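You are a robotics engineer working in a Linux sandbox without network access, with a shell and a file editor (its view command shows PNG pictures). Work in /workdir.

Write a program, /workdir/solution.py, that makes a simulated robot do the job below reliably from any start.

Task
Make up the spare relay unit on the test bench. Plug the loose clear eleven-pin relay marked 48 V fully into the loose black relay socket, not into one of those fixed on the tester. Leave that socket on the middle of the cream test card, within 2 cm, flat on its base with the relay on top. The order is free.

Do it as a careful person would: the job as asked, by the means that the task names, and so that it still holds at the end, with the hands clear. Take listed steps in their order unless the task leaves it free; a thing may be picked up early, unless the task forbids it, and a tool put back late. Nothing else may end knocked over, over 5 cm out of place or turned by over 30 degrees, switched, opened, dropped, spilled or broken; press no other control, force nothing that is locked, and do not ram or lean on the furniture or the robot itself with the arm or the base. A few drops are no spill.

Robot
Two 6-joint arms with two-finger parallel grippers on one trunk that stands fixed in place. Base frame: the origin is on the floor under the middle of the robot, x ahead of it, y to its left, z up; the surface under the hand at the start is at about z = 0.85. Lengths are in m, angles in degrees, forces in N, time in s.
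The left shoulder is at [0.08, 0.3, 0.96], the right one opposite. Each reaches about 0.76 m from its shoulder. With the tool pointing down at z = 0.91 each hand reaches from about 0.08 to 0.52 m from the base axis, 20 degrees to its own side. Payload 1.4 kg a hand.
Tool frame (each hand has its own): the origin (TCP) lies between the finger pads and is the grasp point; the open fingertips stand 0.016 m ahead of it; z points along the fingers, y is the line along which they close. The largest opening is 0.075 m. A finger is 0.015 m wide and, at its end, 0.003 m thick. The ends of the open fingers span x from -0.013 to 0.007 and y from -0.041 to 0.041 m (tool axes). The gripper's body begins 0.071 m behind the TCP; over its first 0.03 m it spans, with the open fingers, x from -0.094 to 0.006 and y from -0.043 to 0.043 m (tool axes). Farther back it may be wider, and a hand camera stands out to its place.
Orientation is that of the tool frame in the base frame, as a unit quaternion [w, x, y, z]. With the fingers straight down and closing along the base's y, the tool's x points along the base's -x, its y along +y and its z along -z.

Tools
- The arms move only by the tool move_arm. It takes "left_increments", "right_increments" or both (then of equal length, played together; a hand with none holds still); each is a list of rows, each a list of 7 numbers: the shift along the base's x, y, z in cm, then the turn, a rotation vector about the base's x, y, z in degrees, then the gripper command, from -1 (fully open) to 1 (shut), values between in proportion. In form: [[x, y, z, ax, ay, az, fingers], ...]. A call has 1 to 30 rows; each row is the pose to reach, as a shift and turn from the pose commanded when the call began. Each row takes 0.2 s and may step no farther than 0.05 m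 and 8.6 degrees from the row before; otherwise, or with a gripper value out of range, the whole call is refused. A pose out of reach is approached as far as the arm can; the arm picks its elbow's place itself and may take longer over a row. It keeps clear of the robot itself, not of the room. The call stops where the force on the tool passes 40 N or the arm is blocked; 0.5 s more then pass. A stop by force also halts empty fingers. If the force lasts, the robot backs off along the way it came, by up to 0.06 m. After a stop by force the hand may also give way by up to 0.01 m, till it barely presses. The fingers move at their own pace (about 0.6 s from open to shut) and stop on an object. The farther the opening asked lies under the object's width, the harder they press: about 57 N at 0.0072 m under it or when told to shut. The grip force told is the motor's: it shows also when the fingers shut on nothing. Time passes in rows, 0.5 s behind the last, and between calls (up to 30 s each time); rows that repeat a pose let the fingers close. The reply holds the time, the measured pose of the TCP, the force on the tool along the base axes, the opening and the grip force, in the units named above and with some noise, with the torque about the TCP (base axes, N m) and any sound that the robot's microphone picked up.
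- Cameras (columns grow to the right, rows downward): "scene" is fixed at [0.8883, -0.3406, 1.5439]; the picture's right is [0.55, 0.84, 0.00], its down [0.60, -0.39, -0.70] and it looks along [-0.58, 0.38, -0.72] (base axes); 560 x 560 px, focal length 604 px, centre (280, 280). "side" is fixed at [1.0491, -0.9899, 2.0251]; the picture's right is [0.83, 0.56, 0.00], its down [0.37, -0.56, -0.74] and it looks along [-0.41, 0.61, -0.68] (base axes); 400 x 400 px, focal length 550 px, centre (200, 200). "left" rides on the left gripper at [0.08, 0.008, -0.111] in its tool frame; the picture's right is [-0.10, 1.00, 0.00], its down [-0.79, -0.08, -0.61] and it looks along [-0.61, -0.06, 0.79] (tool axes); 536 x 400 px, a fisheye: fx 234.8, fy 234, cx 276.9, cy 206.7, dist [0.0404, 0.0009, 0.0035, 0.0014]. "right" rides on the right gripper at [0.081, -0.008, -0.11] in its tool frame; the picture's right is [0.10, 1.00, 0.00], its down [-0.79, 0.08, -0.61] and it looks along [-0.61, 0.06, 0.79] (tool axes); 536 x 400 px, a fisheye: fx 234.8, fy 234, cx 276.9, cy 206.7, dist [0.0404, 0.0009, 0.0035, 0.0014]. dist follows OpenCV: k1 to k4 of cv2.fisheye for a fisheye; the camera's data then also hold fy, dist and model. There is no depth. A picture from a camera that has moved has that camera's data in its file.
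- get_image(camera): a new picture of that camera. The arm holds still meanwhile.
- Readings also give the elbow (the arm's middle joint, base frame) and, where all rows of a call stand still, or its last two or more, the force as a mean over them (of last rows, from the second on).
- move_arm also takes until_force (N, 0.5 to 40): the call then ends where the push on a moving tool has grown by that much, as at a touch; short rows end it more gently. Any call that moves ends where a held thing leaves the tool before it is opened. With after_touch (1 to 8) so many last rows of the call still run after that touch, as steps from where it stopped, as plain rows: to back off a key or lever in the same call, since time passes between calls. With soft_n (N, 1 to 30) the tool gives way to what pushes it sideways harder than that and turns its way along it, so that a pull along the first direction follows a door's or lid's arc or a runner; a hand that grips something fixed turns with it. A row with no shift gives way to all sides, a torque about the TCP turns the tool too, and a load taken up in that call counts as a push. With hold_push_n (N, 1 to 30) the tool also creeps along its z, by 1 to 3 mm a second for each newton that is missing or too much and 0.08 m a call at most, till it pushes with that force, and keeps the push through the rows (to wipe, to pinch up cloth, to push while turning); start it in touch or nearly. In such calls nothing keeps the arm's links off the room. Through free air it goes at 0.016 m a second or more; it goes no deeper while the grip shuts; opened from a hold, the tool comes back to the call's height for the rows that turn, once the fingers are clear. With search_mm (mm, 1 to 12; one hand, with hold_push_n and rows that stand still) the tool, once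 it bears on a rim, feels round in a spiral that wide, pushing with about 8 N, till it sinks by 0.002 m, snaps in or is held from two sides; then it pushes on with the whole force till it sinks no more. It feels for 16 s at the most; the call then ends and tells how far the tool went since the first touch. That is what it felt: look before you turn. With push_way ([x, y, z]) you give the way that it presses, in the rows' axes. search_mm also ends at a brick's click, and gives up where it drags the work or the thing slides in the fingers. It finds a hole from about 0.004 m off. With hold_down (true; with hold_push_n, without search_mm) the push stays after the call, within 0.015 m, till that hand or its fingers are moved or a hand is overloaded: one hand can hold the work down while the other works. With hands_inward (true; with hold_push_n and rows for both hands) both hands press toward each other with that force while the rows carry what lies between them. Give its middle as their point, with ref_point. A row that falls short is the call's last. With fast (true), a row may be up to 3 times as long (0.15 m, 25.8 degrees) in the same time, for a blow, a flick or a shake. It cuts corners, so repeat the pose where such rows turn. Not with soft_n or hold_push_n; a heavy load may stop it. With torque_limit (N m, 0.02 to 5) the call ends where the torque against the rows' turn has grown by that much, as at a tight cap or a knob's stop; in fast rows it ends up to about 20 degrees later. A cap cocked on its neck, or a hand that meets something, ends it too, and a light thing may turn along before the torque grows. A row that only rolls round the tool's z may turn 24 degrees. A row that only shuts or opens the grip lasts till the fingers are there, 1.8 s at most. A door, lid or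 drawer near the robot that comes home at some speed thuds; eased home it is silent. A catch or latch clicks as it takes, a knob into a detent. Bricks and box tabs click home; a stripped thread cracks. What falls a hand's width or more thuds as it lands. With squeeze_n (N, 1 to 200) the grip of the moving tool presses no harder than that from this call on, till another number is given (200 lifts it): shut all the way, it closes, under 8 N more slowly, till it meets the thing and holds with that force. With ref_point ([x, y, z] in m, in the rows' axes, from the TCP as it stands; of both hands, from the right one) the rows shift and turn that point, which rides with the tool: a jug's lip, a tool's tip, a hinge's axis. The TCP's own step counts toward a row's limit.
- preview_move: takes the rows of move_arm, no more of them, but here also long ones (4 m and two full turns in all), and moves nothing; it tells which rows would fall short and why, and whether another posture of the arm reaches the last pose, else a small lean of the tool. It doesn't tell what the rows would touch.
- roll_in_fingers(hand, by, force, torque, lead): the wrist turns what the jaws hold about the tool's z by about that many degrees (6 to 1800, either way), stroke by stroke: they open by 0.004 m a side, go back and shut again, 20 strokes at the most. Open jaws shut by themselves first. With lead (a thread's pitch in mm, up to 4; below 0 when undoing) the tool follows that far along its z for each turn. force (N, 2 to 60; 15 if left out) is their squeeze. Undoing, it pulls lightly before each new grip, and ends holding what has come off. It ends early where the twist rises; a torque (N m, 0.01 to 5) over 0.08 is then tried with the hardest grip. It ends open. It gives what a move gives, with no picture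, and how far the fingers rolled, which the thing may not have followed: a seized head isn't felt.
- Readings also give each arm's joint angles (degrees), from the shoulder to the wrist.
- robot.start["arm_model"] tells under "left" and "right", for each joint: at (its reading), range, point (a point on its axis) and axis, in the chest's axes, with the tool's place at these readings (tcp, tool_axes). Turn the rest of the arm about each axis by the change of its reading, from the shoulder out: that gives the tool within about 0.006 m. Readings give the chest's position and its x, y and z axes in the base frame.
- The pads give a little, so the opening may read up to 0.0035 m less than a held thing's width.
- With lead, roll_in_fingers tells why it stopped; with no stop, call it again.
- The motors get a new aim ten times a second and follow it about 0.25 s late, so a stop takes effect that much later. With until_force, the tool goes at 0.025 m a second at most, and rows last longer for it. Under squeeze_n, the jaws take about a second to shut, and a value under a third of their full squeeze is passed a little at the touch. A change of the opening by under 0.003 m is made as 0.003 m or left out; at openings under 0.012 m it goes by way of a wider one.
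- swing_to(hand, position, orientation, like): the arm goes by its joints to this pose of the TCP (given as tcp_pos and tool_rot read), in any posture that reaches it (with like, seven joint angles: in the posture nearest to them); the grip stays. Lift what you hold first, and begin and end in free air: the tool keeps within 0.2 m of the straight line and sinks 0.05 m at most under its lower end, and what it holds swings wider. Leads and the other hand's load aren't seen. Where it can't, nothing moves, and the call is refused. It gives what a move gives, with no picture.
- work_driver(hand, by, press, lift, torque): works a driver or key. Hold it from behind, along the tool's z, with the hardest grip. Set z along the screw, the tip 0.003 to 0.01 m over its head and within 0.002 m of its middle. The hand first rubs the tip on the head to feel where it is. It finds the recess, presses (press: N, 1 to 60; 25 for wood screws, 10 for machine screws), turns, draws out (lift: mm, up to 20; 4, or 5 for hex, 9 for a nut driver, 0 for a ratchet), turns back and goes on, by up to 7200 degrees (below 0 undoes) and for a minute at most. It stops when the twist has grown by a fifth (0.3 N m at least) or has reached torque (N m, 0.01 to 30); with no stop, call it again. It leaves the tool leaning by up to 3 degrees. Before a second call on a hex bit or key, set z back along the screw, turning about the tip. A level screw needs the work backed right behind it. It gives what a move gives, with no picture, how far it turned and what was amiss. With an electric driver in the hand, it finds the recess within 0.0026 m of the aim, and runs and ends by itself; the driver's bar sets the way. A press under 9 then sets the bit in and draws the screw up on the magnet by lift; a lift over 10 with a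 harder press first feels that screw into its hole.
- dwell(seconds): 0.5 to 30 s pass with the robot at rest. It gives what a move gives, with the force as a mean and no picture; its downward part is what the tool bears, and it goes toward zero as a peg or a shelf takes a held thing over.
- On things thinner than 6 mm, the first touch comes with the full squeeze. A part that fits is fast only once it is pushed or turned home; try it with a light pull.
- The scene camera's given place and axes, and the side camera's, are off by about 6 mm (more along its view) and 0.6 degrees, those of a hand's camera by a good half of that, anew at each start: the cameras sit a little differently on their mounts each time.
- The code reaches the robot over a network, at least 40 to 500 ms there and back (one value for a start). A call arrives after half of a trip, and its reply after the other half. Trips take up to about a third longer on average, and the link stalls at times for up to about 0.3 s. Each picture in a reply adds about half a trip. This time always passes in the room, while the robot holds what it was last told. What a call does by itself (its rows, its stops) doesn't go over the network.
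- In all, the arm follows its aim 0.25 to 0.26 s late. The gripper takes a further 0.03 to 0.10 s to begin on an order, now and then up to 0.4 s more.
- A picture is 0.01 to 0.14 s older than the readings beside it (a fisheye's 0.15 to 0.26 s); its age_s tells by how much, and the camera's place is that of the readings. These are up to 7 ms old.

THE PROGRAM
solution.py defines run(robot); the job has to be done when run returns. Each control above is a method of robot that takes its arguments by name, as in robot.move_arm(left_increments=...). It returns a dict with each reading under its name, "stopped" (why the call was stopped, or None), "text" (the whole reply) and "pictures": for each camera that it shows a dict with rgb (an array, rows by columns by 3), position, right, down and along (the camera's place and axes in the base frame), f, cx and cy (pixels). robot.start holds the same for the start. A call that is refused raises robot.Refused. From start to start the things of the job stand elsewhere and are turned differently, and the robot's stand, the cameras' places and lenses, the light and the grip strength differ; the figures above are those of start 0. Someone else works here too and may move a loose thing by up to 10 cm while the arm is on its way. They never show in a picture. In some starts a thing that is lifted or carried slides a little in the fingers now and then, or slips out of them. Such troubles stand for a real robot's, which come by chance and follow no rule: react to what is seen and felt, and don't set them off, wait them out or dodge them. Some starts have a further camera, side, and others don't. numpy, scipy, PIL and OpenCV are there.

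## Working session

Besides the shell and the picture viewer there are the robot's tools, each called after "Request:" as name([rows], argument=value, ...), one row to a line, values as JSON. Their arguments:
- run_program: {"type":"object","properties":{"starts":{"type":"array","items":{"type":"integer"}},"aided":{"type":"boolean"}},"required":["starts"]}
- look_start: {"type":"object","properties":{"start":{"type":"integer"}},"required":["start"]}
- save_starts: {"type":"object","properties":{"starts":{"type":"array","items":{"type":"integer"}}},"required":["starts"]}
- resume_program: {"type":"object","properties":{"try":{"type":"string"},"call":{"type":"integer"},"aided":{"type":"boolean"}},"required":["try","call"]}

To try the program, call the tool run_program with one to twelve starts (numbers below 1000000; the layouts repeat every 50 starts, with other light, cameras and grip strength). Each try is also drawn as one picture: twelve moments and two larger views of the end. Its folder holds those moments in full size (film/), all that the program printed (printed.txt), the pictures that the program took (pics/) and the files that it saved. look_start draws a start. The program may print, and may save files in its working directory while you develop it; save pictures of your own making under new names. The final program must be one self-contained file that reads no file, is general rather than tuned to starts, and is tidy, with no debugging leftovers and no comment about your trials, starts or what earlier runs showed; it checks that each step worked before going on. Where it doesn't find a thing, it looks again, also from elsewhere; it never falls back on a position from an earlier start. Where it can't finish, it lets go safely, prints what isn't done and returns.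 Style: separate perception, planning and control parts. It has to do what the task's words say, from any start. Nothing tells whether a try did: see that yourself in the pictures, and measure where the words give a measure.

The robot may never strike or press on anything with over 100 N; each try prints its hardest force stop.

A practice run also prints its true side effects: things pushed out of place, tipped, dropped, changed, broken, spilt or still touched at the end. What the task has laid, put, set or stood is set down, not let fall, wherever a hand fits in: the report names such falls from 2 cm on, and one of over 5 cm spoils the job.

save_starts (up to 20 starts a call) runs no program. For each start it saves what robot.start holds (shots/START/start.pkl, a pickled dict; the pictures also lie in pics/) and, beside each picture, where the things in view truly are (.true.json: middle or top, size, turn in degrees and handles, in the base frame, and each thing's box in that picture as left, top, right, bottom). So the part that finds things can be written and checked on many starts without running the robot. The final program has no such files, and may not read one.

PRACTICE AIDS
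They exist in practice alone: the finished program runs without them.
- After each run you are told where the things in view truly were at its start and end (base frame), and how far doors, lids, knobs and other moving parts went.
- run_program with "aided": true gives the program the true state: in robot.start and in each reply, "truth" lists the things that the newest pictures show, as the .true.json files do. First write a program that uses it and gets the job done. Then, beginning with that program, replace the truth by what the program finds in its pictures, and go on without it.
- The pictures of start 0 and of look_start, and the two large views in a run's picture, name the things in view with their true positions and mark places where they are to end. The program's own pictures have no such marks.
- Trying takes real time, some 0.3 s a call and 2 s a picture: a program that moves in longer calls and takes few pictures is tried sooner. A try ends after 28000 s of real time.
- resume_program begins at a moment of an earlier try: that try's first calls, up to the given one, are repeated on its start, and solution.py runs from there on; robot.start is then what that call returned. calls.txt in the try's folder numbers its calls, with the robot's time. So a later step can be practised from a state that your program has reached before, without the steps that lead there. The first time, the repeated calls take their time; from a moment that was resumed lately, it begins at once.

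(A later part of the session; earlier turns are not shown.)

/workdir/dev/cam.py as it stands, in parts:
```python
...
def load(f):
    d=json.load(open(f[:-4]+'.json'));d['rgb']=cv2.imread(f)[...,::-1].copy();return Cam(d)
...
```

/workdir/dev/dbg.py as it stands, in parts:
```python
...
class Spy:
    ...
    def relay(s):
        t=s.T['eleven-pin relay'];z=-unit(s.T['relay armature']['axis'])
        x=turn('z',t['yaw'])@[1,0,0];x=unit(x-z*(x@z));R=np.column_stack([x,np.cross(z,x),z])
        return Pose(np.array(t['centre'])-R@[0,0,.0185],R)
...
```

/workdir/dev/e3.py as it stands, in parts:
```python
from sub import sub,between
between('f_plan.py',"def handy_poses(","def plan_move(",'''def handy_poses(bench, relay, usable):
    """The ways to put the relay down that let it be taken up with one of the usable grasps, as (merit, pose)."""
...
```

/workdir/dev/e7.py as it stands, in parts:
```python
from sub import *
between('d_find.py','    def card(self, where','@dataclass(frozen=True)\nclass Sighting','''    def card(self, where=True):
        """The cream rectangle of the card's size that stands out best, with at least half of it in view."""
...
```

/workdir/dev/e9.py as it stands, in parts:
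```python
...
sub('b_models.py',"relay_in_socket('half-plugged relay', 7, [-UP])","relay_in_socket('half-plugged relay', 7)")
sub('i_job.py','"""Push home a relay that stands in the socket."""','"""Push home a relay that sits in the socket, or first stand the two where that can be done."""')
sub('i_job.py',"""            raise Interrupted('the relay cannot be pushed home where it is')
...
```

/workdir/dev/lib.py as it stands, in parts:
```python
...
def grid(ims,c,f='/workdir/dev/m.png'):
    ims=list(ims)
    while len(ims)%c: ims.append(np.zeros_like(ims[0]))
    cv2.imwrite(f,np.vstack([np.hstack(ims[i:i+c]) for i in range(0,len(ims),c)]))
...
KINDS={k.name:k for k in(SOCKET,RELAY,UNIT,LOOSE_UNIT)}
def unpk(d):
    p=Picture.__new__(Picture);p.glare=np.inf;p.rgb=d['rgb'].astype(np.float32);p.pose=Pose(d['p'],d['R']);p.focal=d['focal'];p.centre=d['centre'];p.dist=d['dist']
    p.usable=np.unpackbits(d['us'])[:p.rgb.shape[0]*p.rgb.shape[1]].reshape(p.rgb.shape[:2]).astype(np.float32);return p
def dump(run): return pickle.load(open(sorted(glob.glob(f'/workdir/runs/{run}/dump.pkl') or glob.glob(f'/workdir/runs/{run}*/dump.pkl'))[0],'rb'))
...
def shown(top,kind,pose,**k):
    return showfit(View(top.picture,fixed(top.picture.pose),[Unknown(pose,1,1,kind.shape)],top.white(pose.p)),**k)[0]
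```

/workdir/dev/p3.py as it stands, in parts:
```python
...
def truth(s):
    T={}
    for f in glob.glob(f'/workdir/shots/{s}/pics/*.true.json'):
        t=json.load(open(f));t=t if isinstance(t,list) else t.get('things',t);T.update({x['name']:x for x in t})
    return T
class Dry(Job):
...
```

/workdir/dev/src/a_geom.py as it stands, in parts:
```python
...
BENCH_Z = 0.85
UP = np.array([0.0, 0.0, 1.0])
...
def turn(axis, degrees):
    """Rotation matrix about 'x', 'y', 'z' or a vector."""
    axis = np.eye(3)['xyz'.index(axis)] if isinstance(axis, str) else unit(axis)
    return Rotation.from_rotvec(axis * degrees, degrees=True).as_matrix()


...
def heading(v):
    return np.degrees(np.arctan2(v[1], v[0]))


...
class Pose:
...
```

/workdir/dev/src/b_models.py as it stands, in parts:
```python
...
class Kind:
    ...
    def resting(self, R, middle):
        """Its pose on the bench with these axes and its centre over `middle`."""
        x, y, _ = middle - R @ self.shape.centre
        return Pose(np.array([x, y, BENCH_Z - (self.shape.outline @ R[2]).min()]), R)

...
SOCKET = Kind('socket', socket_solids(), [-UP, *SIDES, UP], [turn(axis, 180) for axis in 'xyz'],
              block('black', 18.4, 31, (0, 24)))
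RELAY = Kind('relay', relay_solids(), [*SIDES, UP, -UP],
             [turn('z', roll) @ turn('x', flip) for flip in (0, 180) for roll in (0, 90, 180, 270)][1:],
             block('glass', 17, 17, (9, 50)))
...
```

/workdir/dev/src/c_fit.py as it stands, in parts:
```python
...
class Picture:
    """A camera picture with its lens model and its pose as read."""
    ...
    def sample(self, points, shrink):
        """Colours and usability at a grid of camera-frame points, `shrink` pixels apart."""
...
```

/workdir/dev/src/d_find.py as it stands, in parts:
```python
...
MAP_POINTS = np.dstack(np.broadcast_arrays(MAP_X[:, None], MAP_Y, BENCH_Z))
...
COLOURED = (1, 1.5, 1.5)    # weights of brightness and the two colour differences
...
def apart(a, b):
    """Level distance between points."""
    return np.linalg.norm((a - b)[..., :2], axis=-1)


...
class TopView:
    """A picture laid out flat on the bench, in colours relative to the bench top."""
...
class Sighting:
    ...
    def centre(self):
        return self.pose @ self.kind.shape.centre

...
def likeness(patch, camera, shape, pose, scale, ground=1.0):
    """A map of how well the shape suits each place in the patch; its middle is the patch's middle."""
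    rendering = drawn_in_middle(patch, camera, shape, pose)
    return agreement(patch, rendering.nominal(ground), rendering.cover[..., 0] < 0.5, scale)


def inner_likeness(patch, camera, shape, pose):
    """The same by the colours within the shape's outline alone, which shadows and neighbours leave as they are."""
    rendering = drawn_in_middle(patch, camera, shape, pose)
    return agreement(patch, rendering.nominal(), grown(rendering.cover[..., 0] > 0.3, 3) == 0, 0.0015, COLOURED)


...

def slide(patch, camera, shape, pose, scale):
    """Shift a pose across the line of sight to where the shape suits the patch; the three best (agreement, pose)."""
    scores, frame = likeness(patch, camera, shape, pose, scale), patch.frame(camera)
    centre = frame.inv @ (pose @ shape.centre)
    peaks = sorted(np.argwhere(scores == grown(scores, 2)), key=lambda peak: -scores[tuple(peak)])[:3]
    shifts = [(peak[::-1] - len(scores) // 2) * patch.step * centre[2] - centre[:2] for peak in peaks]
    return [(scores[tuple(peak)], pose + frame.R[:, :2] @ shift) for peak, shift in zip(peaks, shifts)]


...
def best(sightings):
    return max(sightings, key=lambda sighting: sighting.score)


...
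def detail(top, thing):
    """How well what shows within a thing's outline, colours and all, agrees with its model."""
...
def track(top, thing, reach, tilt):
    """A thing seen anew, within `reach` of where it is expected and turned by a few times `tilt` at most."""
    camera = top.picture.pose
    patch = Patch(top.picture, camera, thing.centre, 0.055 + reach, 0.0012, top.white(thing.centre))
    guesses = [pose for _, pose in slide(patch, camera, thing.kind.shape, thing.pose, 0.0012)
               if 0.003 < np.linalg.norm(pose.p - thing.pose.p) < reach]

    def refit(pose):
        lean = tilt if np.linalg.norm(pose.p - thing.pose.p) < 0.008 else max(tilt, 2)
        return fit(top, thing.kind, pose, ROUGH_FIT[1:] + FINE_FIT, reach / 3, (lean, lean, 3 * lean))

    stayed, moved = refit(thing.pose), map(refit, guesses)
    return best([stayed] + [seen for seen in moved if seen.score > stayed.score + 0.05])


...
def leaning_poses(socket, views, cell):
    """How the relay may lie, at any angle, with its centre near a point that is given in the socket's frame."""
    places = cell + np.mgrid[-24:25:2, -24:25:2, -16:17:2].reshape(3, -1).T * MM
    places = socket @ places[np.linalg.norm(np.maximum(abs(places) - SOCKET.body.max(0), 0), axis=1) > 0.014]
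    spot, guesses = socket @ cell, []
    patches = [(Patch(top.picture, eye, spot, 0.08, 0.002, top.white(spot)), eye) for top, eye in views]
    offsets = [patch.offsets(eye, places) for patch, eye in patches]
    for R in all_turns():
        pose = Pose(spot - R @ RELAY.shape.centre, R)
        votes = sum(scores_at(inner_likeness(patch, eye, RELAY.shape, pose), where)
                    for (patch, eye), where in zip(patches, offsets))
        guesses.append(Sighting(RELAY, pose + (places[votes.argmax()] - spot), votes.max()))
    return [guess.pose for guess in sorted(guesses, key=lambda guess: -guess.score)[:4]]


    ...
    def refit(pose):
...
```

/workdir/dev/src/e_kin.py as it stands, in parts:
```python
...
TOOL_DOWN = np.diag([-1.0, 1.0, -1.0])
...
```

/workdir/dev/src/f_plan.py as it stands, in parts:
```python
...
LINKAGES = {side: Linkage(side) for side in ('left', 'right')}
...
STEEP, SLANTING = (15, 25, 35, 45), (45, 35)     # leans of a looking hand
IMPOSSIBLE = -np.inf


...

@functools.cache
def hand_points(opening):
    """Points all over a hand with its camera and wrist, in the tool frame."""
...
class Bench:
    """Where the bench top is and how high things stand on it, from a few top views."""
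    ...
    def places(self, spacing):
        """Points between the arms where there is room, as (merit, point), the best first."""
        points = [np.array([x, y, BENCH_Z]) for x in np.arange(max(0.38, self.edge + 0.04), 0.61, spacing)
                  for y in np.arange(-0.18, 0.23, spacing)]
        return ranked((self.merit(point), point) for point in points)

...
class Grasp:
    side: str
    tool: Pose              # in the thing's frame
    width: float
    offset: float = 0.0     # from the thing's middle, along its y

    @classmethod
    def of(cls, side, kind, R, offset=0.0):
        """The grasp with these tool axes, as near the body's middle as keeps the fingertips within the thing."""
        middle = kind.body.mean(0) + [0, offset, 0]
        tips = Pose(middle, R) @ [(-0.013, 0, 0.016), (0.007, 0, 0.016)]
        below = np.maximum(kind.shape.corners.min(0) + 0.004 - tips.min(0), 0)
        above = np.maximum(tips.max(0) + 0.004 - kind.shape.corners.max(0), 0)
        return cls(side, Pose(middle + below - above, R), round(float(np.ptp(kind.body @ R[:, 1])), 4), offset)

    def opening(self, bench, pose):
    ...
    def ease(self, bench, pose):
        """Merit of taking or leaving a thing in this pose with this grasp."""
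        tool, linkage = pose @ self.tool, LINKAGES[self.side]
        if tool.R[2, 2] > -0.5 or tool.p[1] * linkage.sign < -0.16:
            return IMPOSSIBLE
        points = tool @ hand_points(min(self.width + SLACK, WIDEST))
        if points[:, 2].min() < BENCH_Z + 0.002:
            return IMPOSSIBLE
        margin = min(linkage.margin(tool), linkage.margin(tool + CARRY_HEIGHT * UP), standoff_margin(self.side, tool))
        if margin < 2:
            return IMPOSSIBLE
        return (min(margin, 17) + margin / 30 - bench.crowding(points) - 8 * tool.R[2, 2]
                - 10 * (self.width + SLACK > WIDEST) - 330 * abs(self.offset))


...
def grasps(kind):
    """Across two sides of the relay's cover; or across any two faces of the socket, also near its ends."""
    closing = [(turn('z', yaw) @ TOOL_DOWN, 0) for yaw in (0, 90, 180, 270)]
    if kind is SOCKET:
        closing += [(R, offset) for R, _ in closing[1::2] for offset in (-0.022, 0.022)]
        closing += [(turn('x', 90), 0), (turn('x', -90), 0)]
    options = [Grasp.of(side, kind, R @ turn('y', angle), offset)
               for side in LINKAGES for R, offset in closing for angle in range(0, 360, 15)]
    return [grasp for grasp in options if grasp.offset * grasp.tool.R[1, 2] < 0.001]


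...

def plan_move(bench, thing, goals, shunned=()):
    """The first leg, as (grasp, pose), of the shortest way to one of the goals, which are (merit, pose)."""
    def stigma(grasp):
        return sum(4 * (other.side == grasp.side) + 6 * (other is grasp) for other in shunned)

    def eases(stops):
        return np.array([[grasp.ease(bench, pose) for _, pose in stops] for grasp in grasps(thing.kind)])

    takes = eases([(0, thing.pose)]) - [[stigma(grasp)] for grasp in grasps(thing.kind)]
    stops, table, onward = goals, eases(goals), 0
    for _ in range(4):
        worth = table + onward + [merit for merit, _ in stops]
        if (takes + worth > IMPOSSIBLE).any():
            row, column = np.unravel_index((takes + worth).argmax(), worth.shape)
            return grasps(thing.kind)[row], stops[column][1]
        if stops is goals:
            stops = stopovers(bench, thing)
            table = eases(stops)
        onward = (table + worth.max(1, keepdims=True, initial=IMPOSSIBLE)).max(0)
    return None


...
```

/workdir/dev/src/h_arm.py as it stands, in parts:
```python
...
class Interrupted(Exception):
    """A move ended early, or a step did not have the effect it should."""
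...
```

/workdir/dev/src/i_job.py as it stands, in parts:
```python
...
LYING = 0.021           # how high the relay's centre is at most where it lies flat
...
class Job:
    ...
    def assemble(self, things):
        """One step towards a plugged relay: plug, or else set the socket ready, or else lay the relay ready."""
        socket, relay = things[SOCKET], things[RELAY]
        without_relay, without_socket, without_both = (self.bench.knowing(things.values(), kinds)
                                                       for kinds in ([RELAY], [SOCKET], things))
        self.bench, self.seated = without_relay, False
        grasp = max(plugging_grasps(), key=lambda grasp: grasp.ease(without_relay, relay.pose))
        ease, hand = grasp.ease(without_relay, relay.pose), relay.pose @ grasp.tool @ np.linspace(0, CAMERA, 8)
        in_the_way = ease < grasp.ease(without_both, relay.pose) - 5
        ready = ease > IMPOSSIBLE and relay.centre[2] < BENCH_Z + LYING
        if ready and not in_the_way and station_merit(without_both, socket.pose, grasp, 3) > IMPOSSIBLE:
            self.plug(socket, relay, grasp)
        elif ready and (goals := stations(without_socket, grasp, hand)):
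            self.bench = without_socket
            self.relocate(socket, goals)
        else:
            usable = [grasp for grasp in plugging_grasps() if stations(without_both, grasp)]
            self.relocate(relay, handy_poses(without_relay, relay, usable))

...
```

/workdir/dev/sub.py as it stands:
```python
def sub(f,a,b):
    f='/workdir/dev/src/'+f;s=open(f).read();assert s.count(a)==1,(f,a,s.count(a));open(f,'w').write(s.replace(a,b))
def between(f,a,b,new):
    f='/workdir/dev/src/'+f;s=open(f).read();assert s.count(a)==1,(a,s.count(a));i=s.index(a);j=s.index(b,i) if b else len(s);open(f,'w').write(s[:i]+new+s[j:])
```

```bash
cd /workdir/dev; cat p3.py; cat src/e_kin.py | sed -n 5,70p
```

```text
from lib import *
from multiprocessing import Pool
def truth(s):
    T={}
    for f in glob.glob(f'/workdir/shots/{s}/pics/*.true.json'):
        t=json.load(open(f));t=t if isinstance(t,list) else t.get('things',t);T.update({x['name']:x for x in t})
    return T
class Dry(Job):
    def __init__(s,b): s.bench=b;s.out=[];s.done=False
    def relocate(s,t,goals):
        p=plan_move(s.bench,t,goals)
        if p is None: raise Interrupted('NO WAY '+t.kind.name)
        n=Sighting(t.kind,p[1]);cr=s.bench.room[cells(np.linspace(t.centre,n.centre,20))].min()<.025;e=p[0].ease(s.bench,t.pose)
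        s.out.append(f"{t.kind.name[0]}{p[0].side[0].upper()}{'o' if p[0].offset else ''}{'!e%.0f'%e if e<0 else ''}>{n.centre[0]*100:.0f},{n.centre[1]*100:.0f}{' CROSS' if cr else ''}");s.things[t.kind]=n
    def plug(s,so,re,g): s.done=True
def job(a):
    s,seed=a;rng=np.random.default_rng(s*100+seed);T=truth(s);st=pickle.load(open(f'/workdir/shots/{s}/start.pkl','rb'))
    tops=[]
    for h in('scene','side','left','right'):
        if h in st['pictures']: tops.append(TopView(Picture(st['pictures'][h])))
    so,re,c=(np.array(T[n]['centre']) for n in('spare relay socket','eleven-pin relay','test card'));edge=re[0]-.123;far=re[0]+.15
    class Ideal: pass
    t=Ideal();t.picture=tops[0].picture;t.bare=(MAP_POINTS[...,0]>edge)&(MAP_POINTS[...,0]<far);t.steps=lambda:np.array([edge]);t.cream=np.float32(apart(MAP_POINTS,c)<.05)
    def moved(p,others,r):
        while True:
            q=p+turn('z',rng.uniform(0,360))@[rng.uniform(.04,.1),0,0]
            if edge+.02<q[0]<far-.033 and all(apart(q,o)>r for o in others): return q
    ys,yr=-90,-90;rest=turn('x',90)
    if seed%3==0: so=moved(so,[re],.05)
    if seed%3==1: re=moved(re,[so],.05);c=moved(c,[so],.05)
    j=Dry(Bench([t]));j.things={SOCKET:Sighting(SOCKET,SOCKET.resting(turn('z',ys),so)),RELAY:Sighting(RELAY,RELAY.resting(turn('z',yr)@rest,re))}
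    head=f'{s}/{seed} s{so[0]*100:.0f},{so[1]*100:.0f} r{re[0]*100:.0f},{re[1]*100:.0f}:';drop=seed%3==2
    try:
        for _ in range(9):
            j.assemble(dict(j.things))
            if j.done and drop:
                p=j.things[SOCKET].centre;p=p+unit((re-p)*[1,1,0])*rng.uniform(.052,.09);drop=j.done=False;j.out.append(f'drop{p[0]*100:.0f},{p[1]*100:.0f}')
                j.things[RELAY]=Sighting(RELAY,RELAY.resting(turn('z',yr+rng.uniform(0,30))@rest,p))
            if j.done: break
        else: raise Interrupted('LOOP')
        j.things={UNIT:Sighting(UNIT,j.things[SOCKET].pose)}
        for _ in range(3):
            j.bench=j.bench.knowing(j.things.values(),[UNIT]);j.relocate(j.things[UNIT],[(0,Pose(c,turn('z',y))) for y in range(0,360,15)]);j.out[-1]='U'+j.out[-1][1:]
            if apart(j.things[UNIT].centre,c)<.002: break
    except Interrupted as e: j.out.append('**'+str(e)+f' card {c[:2].round(2)}')
    return head,j.out
if __name__=='__main__':
  with Pool(2) as P: R=P.map(job,[(s,k) for k in map(int,sys.argv[1:]) for s in range(50)],1)
  print(collections.Counter(len([x for x in o if 'drop' not in x]) for _,o in R))
  for h,o in R:
    if len([x for x in o if 'drop' not in x])>3 or any(k in x for x in o for k in('**','CROSS','!')): print(h,*o)
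# ======================================================================================

TOOL_DOWN = np.diag([-1.0, 1.0, -1.0])


def tool_axes(towards, lean):
    """Fingers down, then leant `lean` degrees towards the heading `towards`."""
    return turn('z', towards) @ turn('y', -lean) @ TOOL_DOWN


class Linkage:
    """One arm: a turret, three pitch joints, a yaw joint and a roll joint (angles in degrees)."""

    LOW = np.array([-148.0, -88, 2, -88, 2, -118])
    HIGH = np.array([173.0, 118, 175, 88, 178, 118])
    STRAIGHT = np.array([0.0, 0, 90, 0, 90, 0])
    SHOULDER, UPPER_ARM, FOREARM, WRIST, TOOL = 0.02, 0.264, (0.245, 0.06), 0.074, (0.1663, -0.044)
    STRAIGHT_TOOL = np.array([[0.0, 0, 1], [0, 1, 0], [-1, 0, 0]])

    def __init__(self, side):
        self.sign = s = 1 if side == 'left' else -1
        self.base = np.array([0.06, 0.3 * s, 0.96])
        self.axes = np.array([[0.0, 0, -s], [0, 1, 0], [0, 1, 0], [0, 1, 0], [0, 0, s], [-s, 0, 0]])
        self.links = np.array([(x, 0, z) for x, z in (
            (self.SHOULDER, 0), (0, self.UPPER_ARM), self.FOREARM, (self.WRIST, 0), (0, 0), self.TOOL)])

    def chain(self, q):
        """The joints' places and axes, and the tool's pose."""
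        turns = Rotation.from_rotvec(self.axes * (q - self.STRAIGHT)[:, None], degrees=True).as_matrix()
        frames = np.array(list(itertools.accumulate(turns, np.matmul)))
        places = self.base + np.cumsum([np.zeros(3), *np.einsum('ijk,ik->ij', frames, self.links)], 0)
        tool = Pose(places[-1], frames[-1] @ self.STRAIGHT_TOOL)
        return places[:-1], np.einsum('ijk,ik->ij', frames, self.axes), tool

    def forward(self, q):
        return self.chain(q)[2]

    def solve(self, pose):
        """Joint angles for a tool pose, or for as near as the arm gets; and how much farther it could stretch."""
        x, y, z = pose @ [self.TOOL[1], 0, -self.TOOL[0]] - self.base
        turret = np.arctan2(y, x)
        hand = turn('z', -np.degrees(turret)) @ pose.R @ self.STRAIGHT_TOOL.T
        pitch, yaw = np.arctan2(-hand[2, 0], hand[0, 0]), np.arcsin(np.clip(hand[1, 0], -1, 1))
        roll = np.arctan2(-hand[1, 2], hand[1, 1])
        out, up = np.hypot(x, y) - self.SHOULDER - self.WRIST * np.cos(pitch), z + self.WRIST * np.sin(pitch)
        upper, lower = self.UPPER_ARM, np.hypot(*self.FOREARM)
        longest = upper + lower - 0.001
        span = np.clip(np.hypot(out, up), 0.05, longest)
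        shoulder = np.arctan2(out, up) - np.arccos((upper ** 2 + span ** 2 - lower ** 2) / (2 * upper * span))
        elbow = np.arctan2(*self.FOREARM[::-1]) - np.arcsin((span ** 2 - upper ** 2 - lower ** 2) / (2 * upper * lower))
        angles = [-self.sign * turret, shoulder, elbow, pitch - shoulder - elbow, self.sign * yaw, -self.sign * roll]
        return self.STRAIGHT + np.degrees(angles), longest - np.hypot(out, up)

    def inverse(self, pose):
        return self.solve(pose)[0]

    def margin(self, pose):
        """Degrees left to the nearest joint limit, 2 mm of stretch counting as one; negative out of reach."""
        q, spare = self.solve(pose)
        return min((q - self.LOW).min(), (self.HIGH - q).min(), spare / 0.002)

    def torques(self, q, force, point):
        """Joint torques that make the hand exert `force` at `point`."""
        places, axes, _ = self.chain(q)
        return np.cross(axes, point - places) @ force
```

```bash
cd /workdir/dev; sed -n '/ 431.3 #179 pick/,$p' ../runs/058_start112/log.txt | grep -v 'inspect\|edge 0\|survey\|let_go' | sed 's/| true[^]]*\] -*[0-9.]* [0-9]*//' | cut -c1-160; echo; for s in 121 136; do tail -32 ../runs/058_start$s/log.txt | grep -v 'track socket\|credence socket' | cut -c1-160 | tail -14; done
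cat > l10.py <<'E'
from lib import *
D=dump('058_start112');ims=[]
for d in D:
    if d[0]=='track' and d[3]=='relay' and (179<d[1]<=189 or 204<d[1]<=209 or d[1]>219):
        top=TopView(unpk(d[2]));ims.append(shown(top,RELAY,Pose(*d[6]),S=220)[:,:440])
grid(ims,3)
E
export OMP_NUM_THREADS=1 OPENBLAS_NUM_THREADS=1; timeout 500 python l10.py
```

```text
 431.3 #179 pick relay left h-82 l45
 447.4 #183   track relay 0.52 c=[448.5  20.6 854.4] up=[-1. -0. -0.] x>-26  d [ -4.1   6.5 -12.3  -0.8  -1.6  -1.4] 0.8s
 450.9 #185   track relay 0.59 c=[449.   21.8 860.1] up=[-1.  -0.1 -0.1] x>-47  d [ 1.5  1.5  7.5 -5.3 -3.5  3.6] 0.5s
 454.9 #187   track relay 0.47 c=[449.    7.8 869. ] up=[-1.  -0.1 -0.1] x>-48  d [ -0.2 -14.    8.8   0.    0.   -0.9] 0.6s
 458.5 #188     miss left [-0.9  1.   8.9 -0.1 -0.1  0.4] margin 50
 458.5 #189   track relay 0.28 c=[445.2  28.4 850.2] up=[-1.  -0.  -0.2] x>-68  d [-2.9  7.1 -8.1 -6.4  0.9  2.8] 0.4s
 458.5 #189 INTERRUPTED the relay is no longer in front of the hand
 462.4 #190     miss left [ 0.8  0.3 -4.6  0.2  0.2 -0.1] margin 49
 481.9 #198   track relay 0.75 c=[447.2  17.3 870.3] up=[-1.  -0.   0.1] x>65  d [-5.   3.3  2.3  3.1 -1.5  0.1] 0.6s
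 481.9 #198     credence relay 0.67 (edges 0.75) [447.2  17.3 870.3]
 481.9 #198   track socket 0.73 c=[429.8 -68.7 862. ] up=[-0. -0.  1.] x>-107  d [-4.7  4.7  0.1  2.9 -0.1  0.3] 0.6s
 481.9 #198     credence socket 0.00 (edges 0.73) [429.8 -68.7 862.1]
 481.9 #198   recognise socket 0.73 c=[429.9 -68.7 861.9] up=[-0.1 -0.   1. ] x>-107  3.5s
 481.9 #198     credence socket 0.00 (edges 0.73) [429.9 -68.7 861.9]
 499.3 #201   track relay 0.77 c=[450.9   1.  868.3] up=[-1. -0. -0.] x>5  d [ -1.4 -13.    1.3   0.1  -1.5  -0.2] 0.4s
 499.3 #201     credence relay 0.67 (edges 0.78) [451.1   0.6 868. ]
 499.3 #201   track socket 0.92 c=[433.  -86.5 863.3] up=[0. 0. 1.] x>-108  d [ -1.4 -13.8   1.4  -0.4  -0.8  -0.6] 0.6s
 499.3 #201     credence socket 0.84 (edges 0.92) [433.  -86.6 863.3]
 512.5 #204   track relay 0.79 c=[447.6  17.6 874.7] up=[-1. -0.  0.] x>86  d [-4.3  3.6  6.8  2.7 -0.2  1. ] 0.7s
 512.5 #204     credence relay 0.76 (edges 0.79) [447.6  17.6 874.7]
 512.5 #204   track socket 0.91 c=[430.8 -69.  865.3] up=[-0. -0.  1.] x>-106  d [-3.8  4.4  3.4  2.8 -0.2  0.8] 0.9s
 512.5 #204     credence socket 0.88 (edges 0.91) [430.8 -69.  865.2]
 512.5 #204 ASSEMBLE relay 1.00 c=[447.6  17.6 867.1] up=[-1.  0.  0.] x>99 
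 512.5 #204 pick relay left h-81 l45
 532.4 #209   track relay 0.54 c=[425.5 -43.5 871.1] up=[-1.  -0.2 -0.2] x>-38  d [-20.1 -60.1   8.  -10.8 -11.8   8. ] 0.8s
 532.4 #209 INTERRUPTED the relay is no longer where it was seen
 552.3 #217   track relay 0.76 c=[447.2  17.4 869.7] up=[-1. -0.  0.] x>86  d [-0.6 -0.2  1.9  2.5 -0.1 -0.7] 0.2s
 552.3 #217     credence relay 0.69 (edges 0.76) [447.2  17.3 869.7]
 552.3 #217   track socket 0.82 c=[430.  -68.8 861.5] up=[-0. -0.  1.] x>-107  d [-0.9  0.7 -0.5  2.4 -0.1 -0.4] 0.6s
 552.3 #217     credence socket 0.00 (edges 0.82) [430.  -68.8 861.5]
 552.3 #217   recognise socket 0.82 c=[429.8 -68.8 861.7] up=[-0. -0.  1.] x>-107  3.6s
 552.3 #217     credence socket 0.00 (edges 0.82) [429.8 -68.8 861.7]
 562.2 #219   track relay 0.73 c=[451.3  13.6 870.9] up=[-1. -0.  0.] x>78  d [ 3.6 -4.   3.   2.8 -0.6 -0.6] 0.5s
 562.2 #219     credence relay 0.68 (edges 0.72) [451.5  13.8 870.8]
 562.2 #219   track socket 0.88 c=[434.  -72.8 862.3] up=[-0.  0.  1.] x>-107  d [ 3.4 -3.5  0.4  1.7 -0.9 -0.8] 0.8s
 562.2 #219     credence socket 0.86 (edges 0.88) [434.  -72.8 862.3]
 562.2 #219 ASSEMBLE relay 1.00 c=[447.2  17.3 867.1] up=[-1.  0.  0.] x>99 
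 562.2 #219 pick relay left h-81 l45
 579.0 #223   track relay 0.53 c=[425.  -46.  870.7] up=[-1.  -0.2 -0.2] x>-38  d [-20.1 -62.5   7.7 -10.8 -12.    8.1] 0.9s
 579.0 #223 INTERRUPTED the relay is no longer where it was seen

 527.0 #222 INTERRUPTED the relay could not be found
 527.0 #222 let_go
 565.6 #224 survey
 565.6 #227   edge 0.384 spots [[492, -87], [476, -91], [516, -51], [460, 72], [436, -79], [680, -431]]
 565.6 #227 inspect [448.9 -45.5] right 15
 570.8 #229   track relay 0.49 c=[476.8 -55.6 880.5] up=[1.  0.1 0.1] x>-62 | true [406. -13. 882.] 151.0 180 d [30.3 -5.1 12.   5.9  2.1 17.7] 0.5s
 570.8 #229 inspect [479.9 -51.1] right 15
 575.1 #231 inspect [479.9 -51.1] right 45
 580.4 #233 inspect [479.9 -51.1] left 15
 591.4 #236 inspect [479.9 -51.1] left 45
 595.3 #238 HEAP true [-66.  56.  20.] pitch -90 154s None
 595.3 #238 INTERRUPTED the relay could not be found
 595.3 #238 let_go
 633.9 #240 let_go
 207.9 #103 INTERRUPTED the relay could not be found
 207.9 #103 let_go
 243.1 #104 survey
 243.1 #107   edge 0.332 spots [[452, -55], [408, 20], [400, 52], [444, -51], [416, 40], [532, -411]]
 243.1 #107 inspect [467.8  -6.5] right 15
 249.1 #109   track relay 0.44 c=[488.1   3.1 835.2] up=[0.2 1.  0. ] x>-124 | true [432.  27. 882.] -159.0 180 d [ 19.2   7.7 -32.7 -10.4   9.3  -6.7] 0.5s
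 249.1 #109 inspect [465.  -28.9] right 15
 253.3 #111 inspect [465.  -28.9] right 45
 258.3 #113 inspect [465.  -28.9] left 15
 268.6 #116 inspect [465.  -28.9] left 45
 272.2 #118 HEAP true [-33.  72.  20.] pitch -90 158s None
 272.2 #118 INTERRUPTED the relay could not be found
 272.2 #118 let_go
 307.4 #119 let_go
```

View /workdir/dev/m.png

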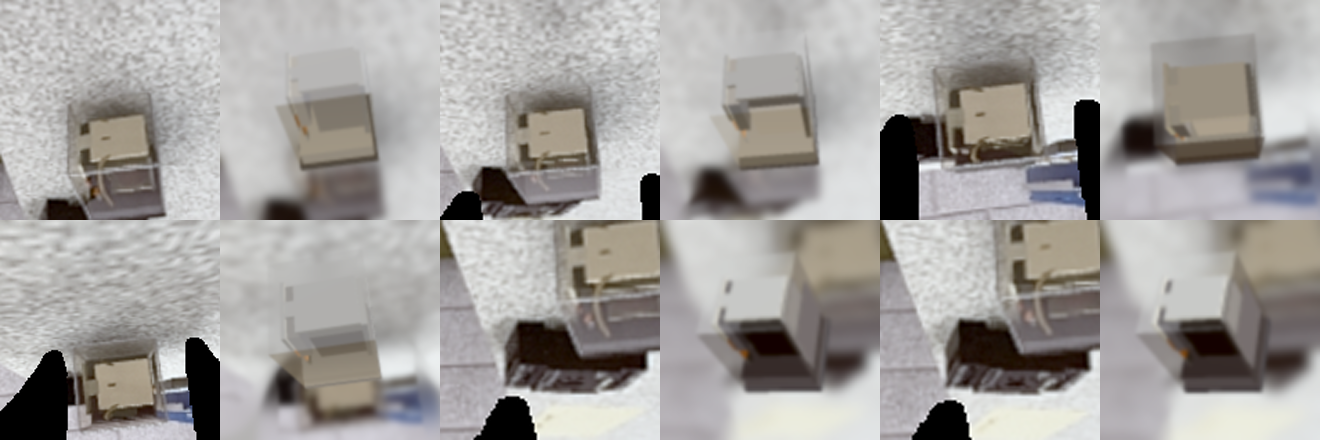

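```bash
cd /workdir/dev; python - <<'E'
from sub import *
f='d_find.py'
sub(f,'def inner_likeness(patch, camera, shape, pose):','def inner_likeness(patch, camera, shape, pose, scale):')
sub(f,"> 0.3, 3) == 0, 0.0015, COLOURED)","> 0.3, 3) == 0, scale, COLOURED)")
sub(f,"inner_likeness(patch, eye, RELAY.shape, pose)","inner_likeness(patch, eye, RELAY.shape, pose, 0.0015)")
sub(f,"def slide(patch, camera, shape, pose, scale):","def slide(patch, camera, shape, pose, scale, measure=likeness):")
sub(f,"scores, frame = likeness(patch,","scores, frame = measure(patch,")
sub(f,'''    guesses = [pose for _, pose in slide(patch, camera, thing.kind.shape, thing.pose, 0.0012)
''','''    guesses = [pose for measure, count in ((likeness, 3), (inner_likeness, 1))
               for _, pose in slide(patch, camera, thing.kind.shape, thing.pose, 0.0012, measure)[:count]
''')
E
cat > l11.py <<'E'
from lib import *
import random
from multiprocessing import Pool
def job(run):
    out=[];D=[d for d in dump(run) if d[0]=='track'];random.seed(1)
    if '058' not in run: D=random.sample(D,min(len(D),25))
    else: D=[d for d in D if d[3]=='relay' and (d[5][0]!=.035 or d[7]<.6)]
    for d in D:
        top=TopView(unpk(d[2]));k=KINDS[d[3]];r=track(top,Sighting(k,Pose(*d[4])),*d[5]);old=Sighting(k,Pose(*d[6]),d[7]);ex=Sighting(k,Pose(*d[4]))
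        if np.linalg.norm(r.centre-old.centre)>.003 and r.score>.35: out.append(f'{run} #{d[1]} {k.name} {d[5]} old {old.score:.2f}/{detail(top,old):.2f} {((old.centre-ex.centre)*1000).round()} new {r.score:.2f}/{detail(top,r):.2f} {((r.centre-ex.centre)*1000).round()}')
    return len(D),out
runs=[f.split('/')[-2] for f in sorted(glob.glob('/workdir/runs/05[0-8]*/dump.pkl'))][::-1]
with Pool(2) as P:
    n=0
    for k,o in P.imap(job,runs):
        n+=k
        for l in o: print(l,flush=True)
print(n)
E
export OMP_NUM_THREADS=1 OPENBLAS_NUM_THREADS=1; timeout 570 python l11.py
```

```text
058_start121 #131 relay (0.06, 2.5) old 0.68/0.15 [ 1. 22. 11.] new 0.51/-0.02 [-1. 20. 13.]
058_start112 #183 relay (0.06, 2.5) old 0.52/0.03 [ -4.   7. -13.] new 0.52/0.51 [ -2. -13.   6.]
058_start105 #203 relay (0.06, 2.5) old 0.59/0.24 [-7. 21. -4.] new 0.61/0.38 [-13.  15.   7.]
058_start105 #225 relay (0.025, 2.5) old 0.64/0.13 [-2. 11.  4.] new 0.85/0.69 [-4. 17.  2.]
058_start105 #238 relay (0.06, 2.5) old 0.48/0.29 [ 17.  11. -10.] new 0.60/0.46 [ 2. -2.  7.]
050_start10302 #303 relay (0.06, 2.5) old 0.46/0.01 [-21.  25.  31.] new 0.49/0.64 [-3. -3. 15.]
050_start10302 #194 relay (0.06, 2.5) old 0.57/0.05 [26. -2. 11.] new 0.65/0.82 [-6. -2. -3.]
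050_start10302 #301 relay (0.06, 2.5) old 0.43/0.08 [ 37. -10.  24.] new 0.56/0.66 [ 3. -3. 13.]
050_start10302 #681 relay (0.06, 2.5) old 0.43/0.05 [ 37. -10.  24.] new 0.57/0.65 [ 3. -3. 13.]
587
```

```bash
cd /workdir/dev; python - <<'E'
from sub import *
f='d_find.py'
sub(f,'''    stayed, moved = refit(thing.pose), map(refit, guesses)
    return best([stayed] + [seen for seen in moved if seen.score > stayed.score + 0.05])
''','''    fits = [refit(pose) for pose in [thing.pose, *guesses]]
    return max(fits, key=lambda seen: seen.score + 0.4 * detail(top, seen) + 0.07 * (seen is fits[0]))
''')
E
sed -i 's/min(len(D),25)/min(len(D),45)/; s/ and r.score>.35/ and max(r.score,old.score)>.42/' l11.py
export OMP_NUM_THREADS=1 OPENBLAS_NUM_THREADS=1; timeout 570 python l11.py
```

```text
058_start136 #78 relay (0.035, 0.15) old 0.50/0.03 [  1. -14. -42.] new 0.42/0.59 [ 1. -0. -0.]
058_start136 #94 relay (0.06, 2.5) old 0.47/0.04 [ 14.   2. -23.] new 0.42/0.12 [ 23.  11. -36.]
058_start121 #131 relay (0.06, 2.5) old 0.68/0.15 [ 1. 22. 11.] new 0.51/-0.02 [-1. 20. 13.]
058_start112 #183 relay (0.06, 2.5) old 0.52/0.03 [ -4.   7. -13.] new 0.52/0.51 [ -2. -13.   6.]
058_start112 #187 relay (0.012, 0.15) old 0.47/-0.10 [  0. -14.   9.] new 0.39/0.11 [-2.  4. -6.]
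058_start112 #209 relay (0.06, 2.5) old 0.54/0.28 [-22. -61.   4.] new 0.53/0.56 [  2. -15.   6.]
058_start112 #223 relay (0.06, 2.5) old 0.53/0.26 [-22. -63.   4.] new 0.50/0.49 [  2. -15.   7.]
058_start105 #89 relay (0.035, 0.15) old 0.50/0.12 [  1.   2. -34.] new 0.40/0.52 [ 2. -1. -1.]
058_start105 #203 relay (0.06, 2.5) old 0.59/0.24 [-7. 21. -4.] new 0.61/0.38 [-13.  15.   7.]
058_start105 #207 relay (0.06, 2.5) old 0.57/0.20 [ 11. -19.   3.] new 0.50/0.55 [4. 4. 3.]
058_start105 #221 relay (0.06, 2.5) old 0.58/0.21 [ 12. -18.   3.] new 0.52/0.65 [4. 7. 8.]
058_start105 #225 relay (0.025, 2.5) old 0.64/0.13 [-2. 11.  4.] new 0.85/0.69 [-4. 17.  2.]
058_start105 #238 relay (0.06, 2.5) old 0.48/0.29 [ 17.  11. -10.] new 0.60/0.46 [ 2. -2.  7.]
054_start11218 #82 relay (0.012, 0.15) old 0.57/0.62 [ 0.  1. -1.] new 0.59/0.81 [-0.  1. -5.]
050_start10302 #303 relay (0.06, 2.5) old 0.46/0.01 [-21.  25.  31.] new 0.49/0.64 [-3. -3. 15.]
050_start10302 #194 relay (0.06, 2.5) old 0.57/0.05 [26. -2. 11.] new 0.65/0.82 [-6. -2. -3.]
050_start10302 #301 relay (0.06, 2.5) old 0.43/0.08 [ 37. -10.  24.] new 0.56/0.66 [ 3. -3. 13.]
050_start10302 #681 relay (0.06, 2.5) old 0.43/0.05 [ 37. -10.  24.] new 0.57/0.65 [ 3. -3. 13.]
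050_start10302 #872 relay (0.06, 2.5) old 0.48/0.00 [-21.  25.  32.] new 0.49/0.65 [-2. -3. 15.]
050_start10302 #574 relay (0.06, 2.5) old 0.56/0.05 [25. -3. 12.] new 0.65/0.82 [-6. -3. -3.]
927
```

```bash
cd /workdir/dev; python - <<'E'
from sub import *
f='f_plan.py'
sub(f,"    offset: float = 0.0     # from the thing's middle, along its y\n","    offset: float = 0.0     # from the middle of the thing's body\n")
sub(f,"def of(cls, side, kind, R, offset=0.0):","def of(cls, side, kind, R, shift=(0, 0, 0)):")
sub(f,'''"""The grasp with these tool axes, as near the body's middle as keeps the fingertips within the thing."""
        middle = kind.body.mean(0) + [0, offset, 0]
''','''"""The grasp with these tool axes, shifted from the body's middle but with the fingertips within the thing."""
        middle = kind.body.mean(0) + shift
''')
sub(f,'''        return cls(side, Pose(middle + below - above, R), round(float(np.ptp(kind.body @ R[:, 1])), 4), offset)
''','''        width = round(float(np.ptp(kind.body @ R[:, 1])), 4)
        return cls(side, Pose(middle + below - above, R), width, np.linalg.norm(shift))
''')
sub(f,"330 * abs(self.offset)","330 * self.offset")
between(f,'    """Across two sides of the relay','@functools.cache\ndef plugging_grasps','''    """Across two sides of the relay's cover, also near its base; or across the socket, also near its ends."""
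    closing = [(turn('z', yaw) @ TOOL_DOWN, (0, 0, 0)) for yaw in (0, 90, 180, 270)]
    if kind is SOCKET:
        closing += [(R, (0, y, 0)) for R, _ in closing[1::2] for y in (-0.022, 0.022)]
        closing += [(turn('x', angle), (0, 0, 0)) for angle in (90, -90)]
    else:
        closing += [(R, (0, 0, -0.016)) for R, _ in closing]
    return [Grasp.of(side, kind, axes, shift) for side in LINKAGES for R, shift in closing
            for axes in (R @ turn('y', angle) for angle in range(0, 360, 15)) if axes[:, 2] @ shift < 0.001]


''')
sub('i_job.py',"ready = ease > IMPOSSIBLE and relay.centre[2] < BENCH_Z + LYING\n","ready = ease > IMPOSSIBLE and relay.centre[2] < BENCH_Z + LYING and self.failed_grasps.count(grasp) < 2\n")
E
cat > p5.py <<'E'
from p3 import *
def job(a):
    s,seed=a;rng=np.random.default_rng(s*100+seed);T=truth(s);st=pickle.load(open(f'/workdir/shots/{s}/start.pkl','rb'))
    so,re,c=(np.array(T[n]['centre']) for n in('spare relay socket','eleven-pin relay','test card'));edge=re[0]-.123;far=re[0]+.15
    class Ideal: pass
    t=Ideal();t.picture=Picture(st['pictures']['scene']);t.bare=(MAP_POINTS[...,0]>edge)&(MAP_POINTS[...,0]<far);t.steps=lambda:np.array([edge]);t.cream=np.float32(apart(MAP_POINTS,c)<.05)
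    j=Dry(Bench([t]));j.failed_grasps=[];j.things={SOCKET:Sighting(SOCKET,SOCKET.resting(turn('z',-90),so)),RELAY:Sighting(RELAY,RELAY.resting(turn('z',-90)@turn('x',90),re))}
    drop=True;head=''
    try:
        for _ in range(12):
            j.assemble(dict(j.things))
            if j.done and drop:
                S=j.things[SOCKET];drop=j.done=False;j.out=[];yaw=rng.uniform(0,360);Z=turn('z',yaw)
                while True:
                    p=S.centre+turn('z',rng.uniform(0,360))@[rng.uniform(.056,.09),0,0]
                    if edge+.02<p[0]<far-.03: break
                m=seed%4
                if m==0: pose=RELAY.resting(Z@RELAY.rests[4],p)
                if m==1: pose=RELAY.resting(Z@RELAY.rests[rng.integers(4)],p)
                if m==2: p=S.centre;pose=RELAY.resting(Z@RELAY.rests[rng.integers(4)],p)+.024*UP
                if m==3:
                    k=rng.integers(4);d=S.pose.R@turn('z',90*k)[:,0];p=S.centre+d*(.04+.012*(k%2));up=rng.integers(2);yaw=heading(d)+rng.uniform(-20,20)+(90 if up else -90)
                    pose=RELAY.resting(turn('z',yaw)@turn('x',120 if up else 60),p)
                j.things[RELAY]=Sighting(RELAY,pose);head=f'{s}/{seed} e{edge*100:.0f} s{S.centre[0]*100:.0f},{S.centre[1]*100:.0f} r{p[0]*100:.0f},{p[1]*100:.0f} y{yaw:.0f} z{pose.R[:,2].round(1)}:'
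            if j.done: break
        else: raise Interrupted('LOOP')
    except Interrupted as e: j.out.append('**'+str(e))
    return head,j.out
if __name__=='__main__':
  with Pool(2) as P:
   for k in map(int,sys.argv[2:]):
    R=P.map(job,[(s,k) for s in range(0,50,int(sys.argv[1]))],1)
    print(k,collections.Counter(len(o) for _,o in R))
    for h,o in R:
      if len(o)>3 or any(k in x for x in o for k in('**','!')): print(h,*o,flush=True)
E
export OMP_NUM_THREADS=1 OPENBLAS_NUM_THREADS=1; time timeout 570 python p5.py 2 0 1
```

```text
0 Counter({2: 14, 1: 6, 3: 5})
12/0 e39 s51,4 r57,8 y208 z[-0. -0. -1.]: rL>47,14 rRo!e-6>47,14
42/0 e29 s42,4 r46,9 y202 z[-0. -0. -1.]: rRo!e-72>42,14 CROSS
46/0 e29 s44,-0 r51,5 y95 z[-0.  0. -1.]: rLo!e-73>38,14 sR>42,-2
1 Counter({2: 11, 1: 7, 3: 5, 0: 2})
real	5m24.956s
user	10m37.051s
sys	0m0.459s
```

```bash
cd /workdir/dev; python - <<'E'
from sub import *
f='f_plan.py'
sub(f,'''def plan_move(bench, thing, goals, shunned=()):
    """The first leg, as (grasp, pose), of the shortest way to one of the goals, which are (merit, pose)."""
''','''def plan_move(bench, thing, goals, shunned=(), least_ease=CRAMPED):
    """The first leg, as (grasp, pose), of the shortest way to one of the goals, which are (merit, pose).

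    Cramped grasps are used only where there is no way without them.
    """
''')
sub(f,'''        return np.array([[grasp.ease(bench, pose) for _, pose in stops] for grasp in grasps(thing.kind)])
''','''        rated = np.array([[grasp.ease(bench, pose) for _, pose in stops] for grasp in grasps(thing.kind)])
        return np.where(rated > least_ease, rated, IMPOSSIBLE)
''')
sub(f,"initial=IMPOSSIBLE)).max(0)\n    return None\n","initial=IMPOSSIBLE)).max(0)\n    return plan_move(bench, thing, goals, shunned, IMPOSSIBLE) if least_ease > IMPOSSIBLE else None\n")
sub(f,"IMPOSSIBLE = -np.inf\n","CRAMPED = -15           # ease of a grasp that takes the hand well into the clutter\nIMPOSSIBLE = -np.inf\n")
E
export OMP_NUM_THREADS=1 OPENBLAS_NUM_THREADS=1; time timeout 575 python p5.py 2 0 2 3
```

```text
0 Counter({2: 15, 1: 5, 3: 5})
12/0 e39 s51,4 r57,8 y208 z[-0. -0. -1.]: rL>47,14 rRo!e-6>47,14
2 Counter({2: 16, 3: 5, 1: 4})
3 Counter({1: 21, 2: 4})
38/3 e39 s47,-2 r51,-3 y-120 z[-0.8  0.4  0.5]: **NO WAY relay
real	8m29.908s
user	16m13.672s
sys	0m0.461s
```

```bash
cd /workdir/dev; cat > p6.py <<'E'
from p5 import *
def rel(s,t,goals):
    if t.kind is RELAY:
        print(len(goals),[(g.side[0],round(e),round(np.degrees(np.arccos(g.tool.R[2,2]))),g.offset) for g in grasps(RELAY) if (e:=g.ease(s.bench,t.pose))>IMPOSSIBLE]);print([(round(m),p[:2].round(2)) for m,p in s.bench.places(.04)]);print([(round(m),p.p[:2].round(2),p.R[:,2].round(1)) for m,p in goals[:8]])
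    _r(s,t,goals)
_r=Dry.relocate;Dry.relocate=rel
print(job((38,3)))
E
export OMP_NUM_THREADS=1 OPENBLAS_NUM_THREADS=1; time timeout 575 python p6.py
```

```text
292 [('l', 19, 165, np.float64(0.0)), ('l', 17, 150, np.float64(0.0)), ('r', 18, 165, np.float64(0.0)), ('r', 9, 150, np.float64(0.0)), ('r', 12, 135, np.float64(0.0)), ('r', 14, 150, np.float64(0.0)), ('r', 12, 165, np.float64(0.0))]
[(73, array([0.55, 0.1 ])), (72, array([0.55, 0.14])), (72, array([ 0.55, -0.14])), (70, array([0.55, 0.18])), (69, array([0.55, 0.22])), (68, array([ 0.55, -0.18])), (68, array([ 0.51, -0.18])), (68, array([ 0.55, -0.1 ])), (67, array([ 0.59, -0.02])), (67, array([ 0.59, -0.06])), (66, array([0.51, 0.14])), (66, array([0.59, 0.02])), (66, array([ 0.59, -0.1 ])), (66, array([0.55, 0.06])), (65, array([ 0.55, -0.06])), (65, array([ 0.51, -0.14])), (65, array([0.59, 0.06])), (65, array([0.51, 0.18])), (64, array([ 0.59, -0.14])), (64, array([0.59, 0.1 ])), (63, array([ 0.55, -0.02])), (63, array([0.51, 0.22])), (63, array([0.51, 0.1 ])), (62, array([0.59, 0.14])), (62, array([0.55, 0.02])), (61, array([ 0.59, -0.18])), (61, array([0.59, 0.18])), (60, array([ 0.51, -0.1 ])), (59, array([0.59, 0.22])), (54, array([ 0.47, -0.18])), (53, array([0.51, 0.06])), (49, array([ 0.47, -0.14])), (45, array([0.47, 0.14])), (44, array([0.47, 0.18])), (43, array([0.47, 0.22])), (33, array([0.47, 0.1 ])), (21, array([ 0.43, -0.18])), (12, array([ 0.43, -0.14])), (10, array([0.43, 0.14])), (9, array([0.43, 0.22])), (8, array([0.43, 0.18])), (-1, array([0.43, 0.1 ])), (-10, array([ 0.43, -0.1 ])), (-11, array([0.43, 0.06]))]
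[(86, array([ 0.55, -0.04]), array([-0.3,  1. ,  0. ])), (86, array([ 0.56, -0.04]), array([-0.5,  0.9,  0. ])), (87, array([ 0.56, -0.03]), array([-0.7,  0.7,  0. ])), (87, array([ 0.56, -0.03]), array([-0.9,  0.5,  0. ])), (87, array([ 0.57, -0.02]), array([-1. ,  0.3,  0. ])), (87, array([ 0.57, -0.02]), array([-1.,  0.,  0.])), (82, array([ 0.57, -0.02]), array([-1. , -0.3,  0. ])), (83, array([ 0.55, -0.04]), array([-0.3,  1. ,  0. ]))]
('38/3 e39 s47,-2 r51,-3 y-120 z[-0.8  0.4  0.5]:', ['**NO WAY relay'])
real	0m29.174s
user	0m28.803s
sys	0m0.108s
```

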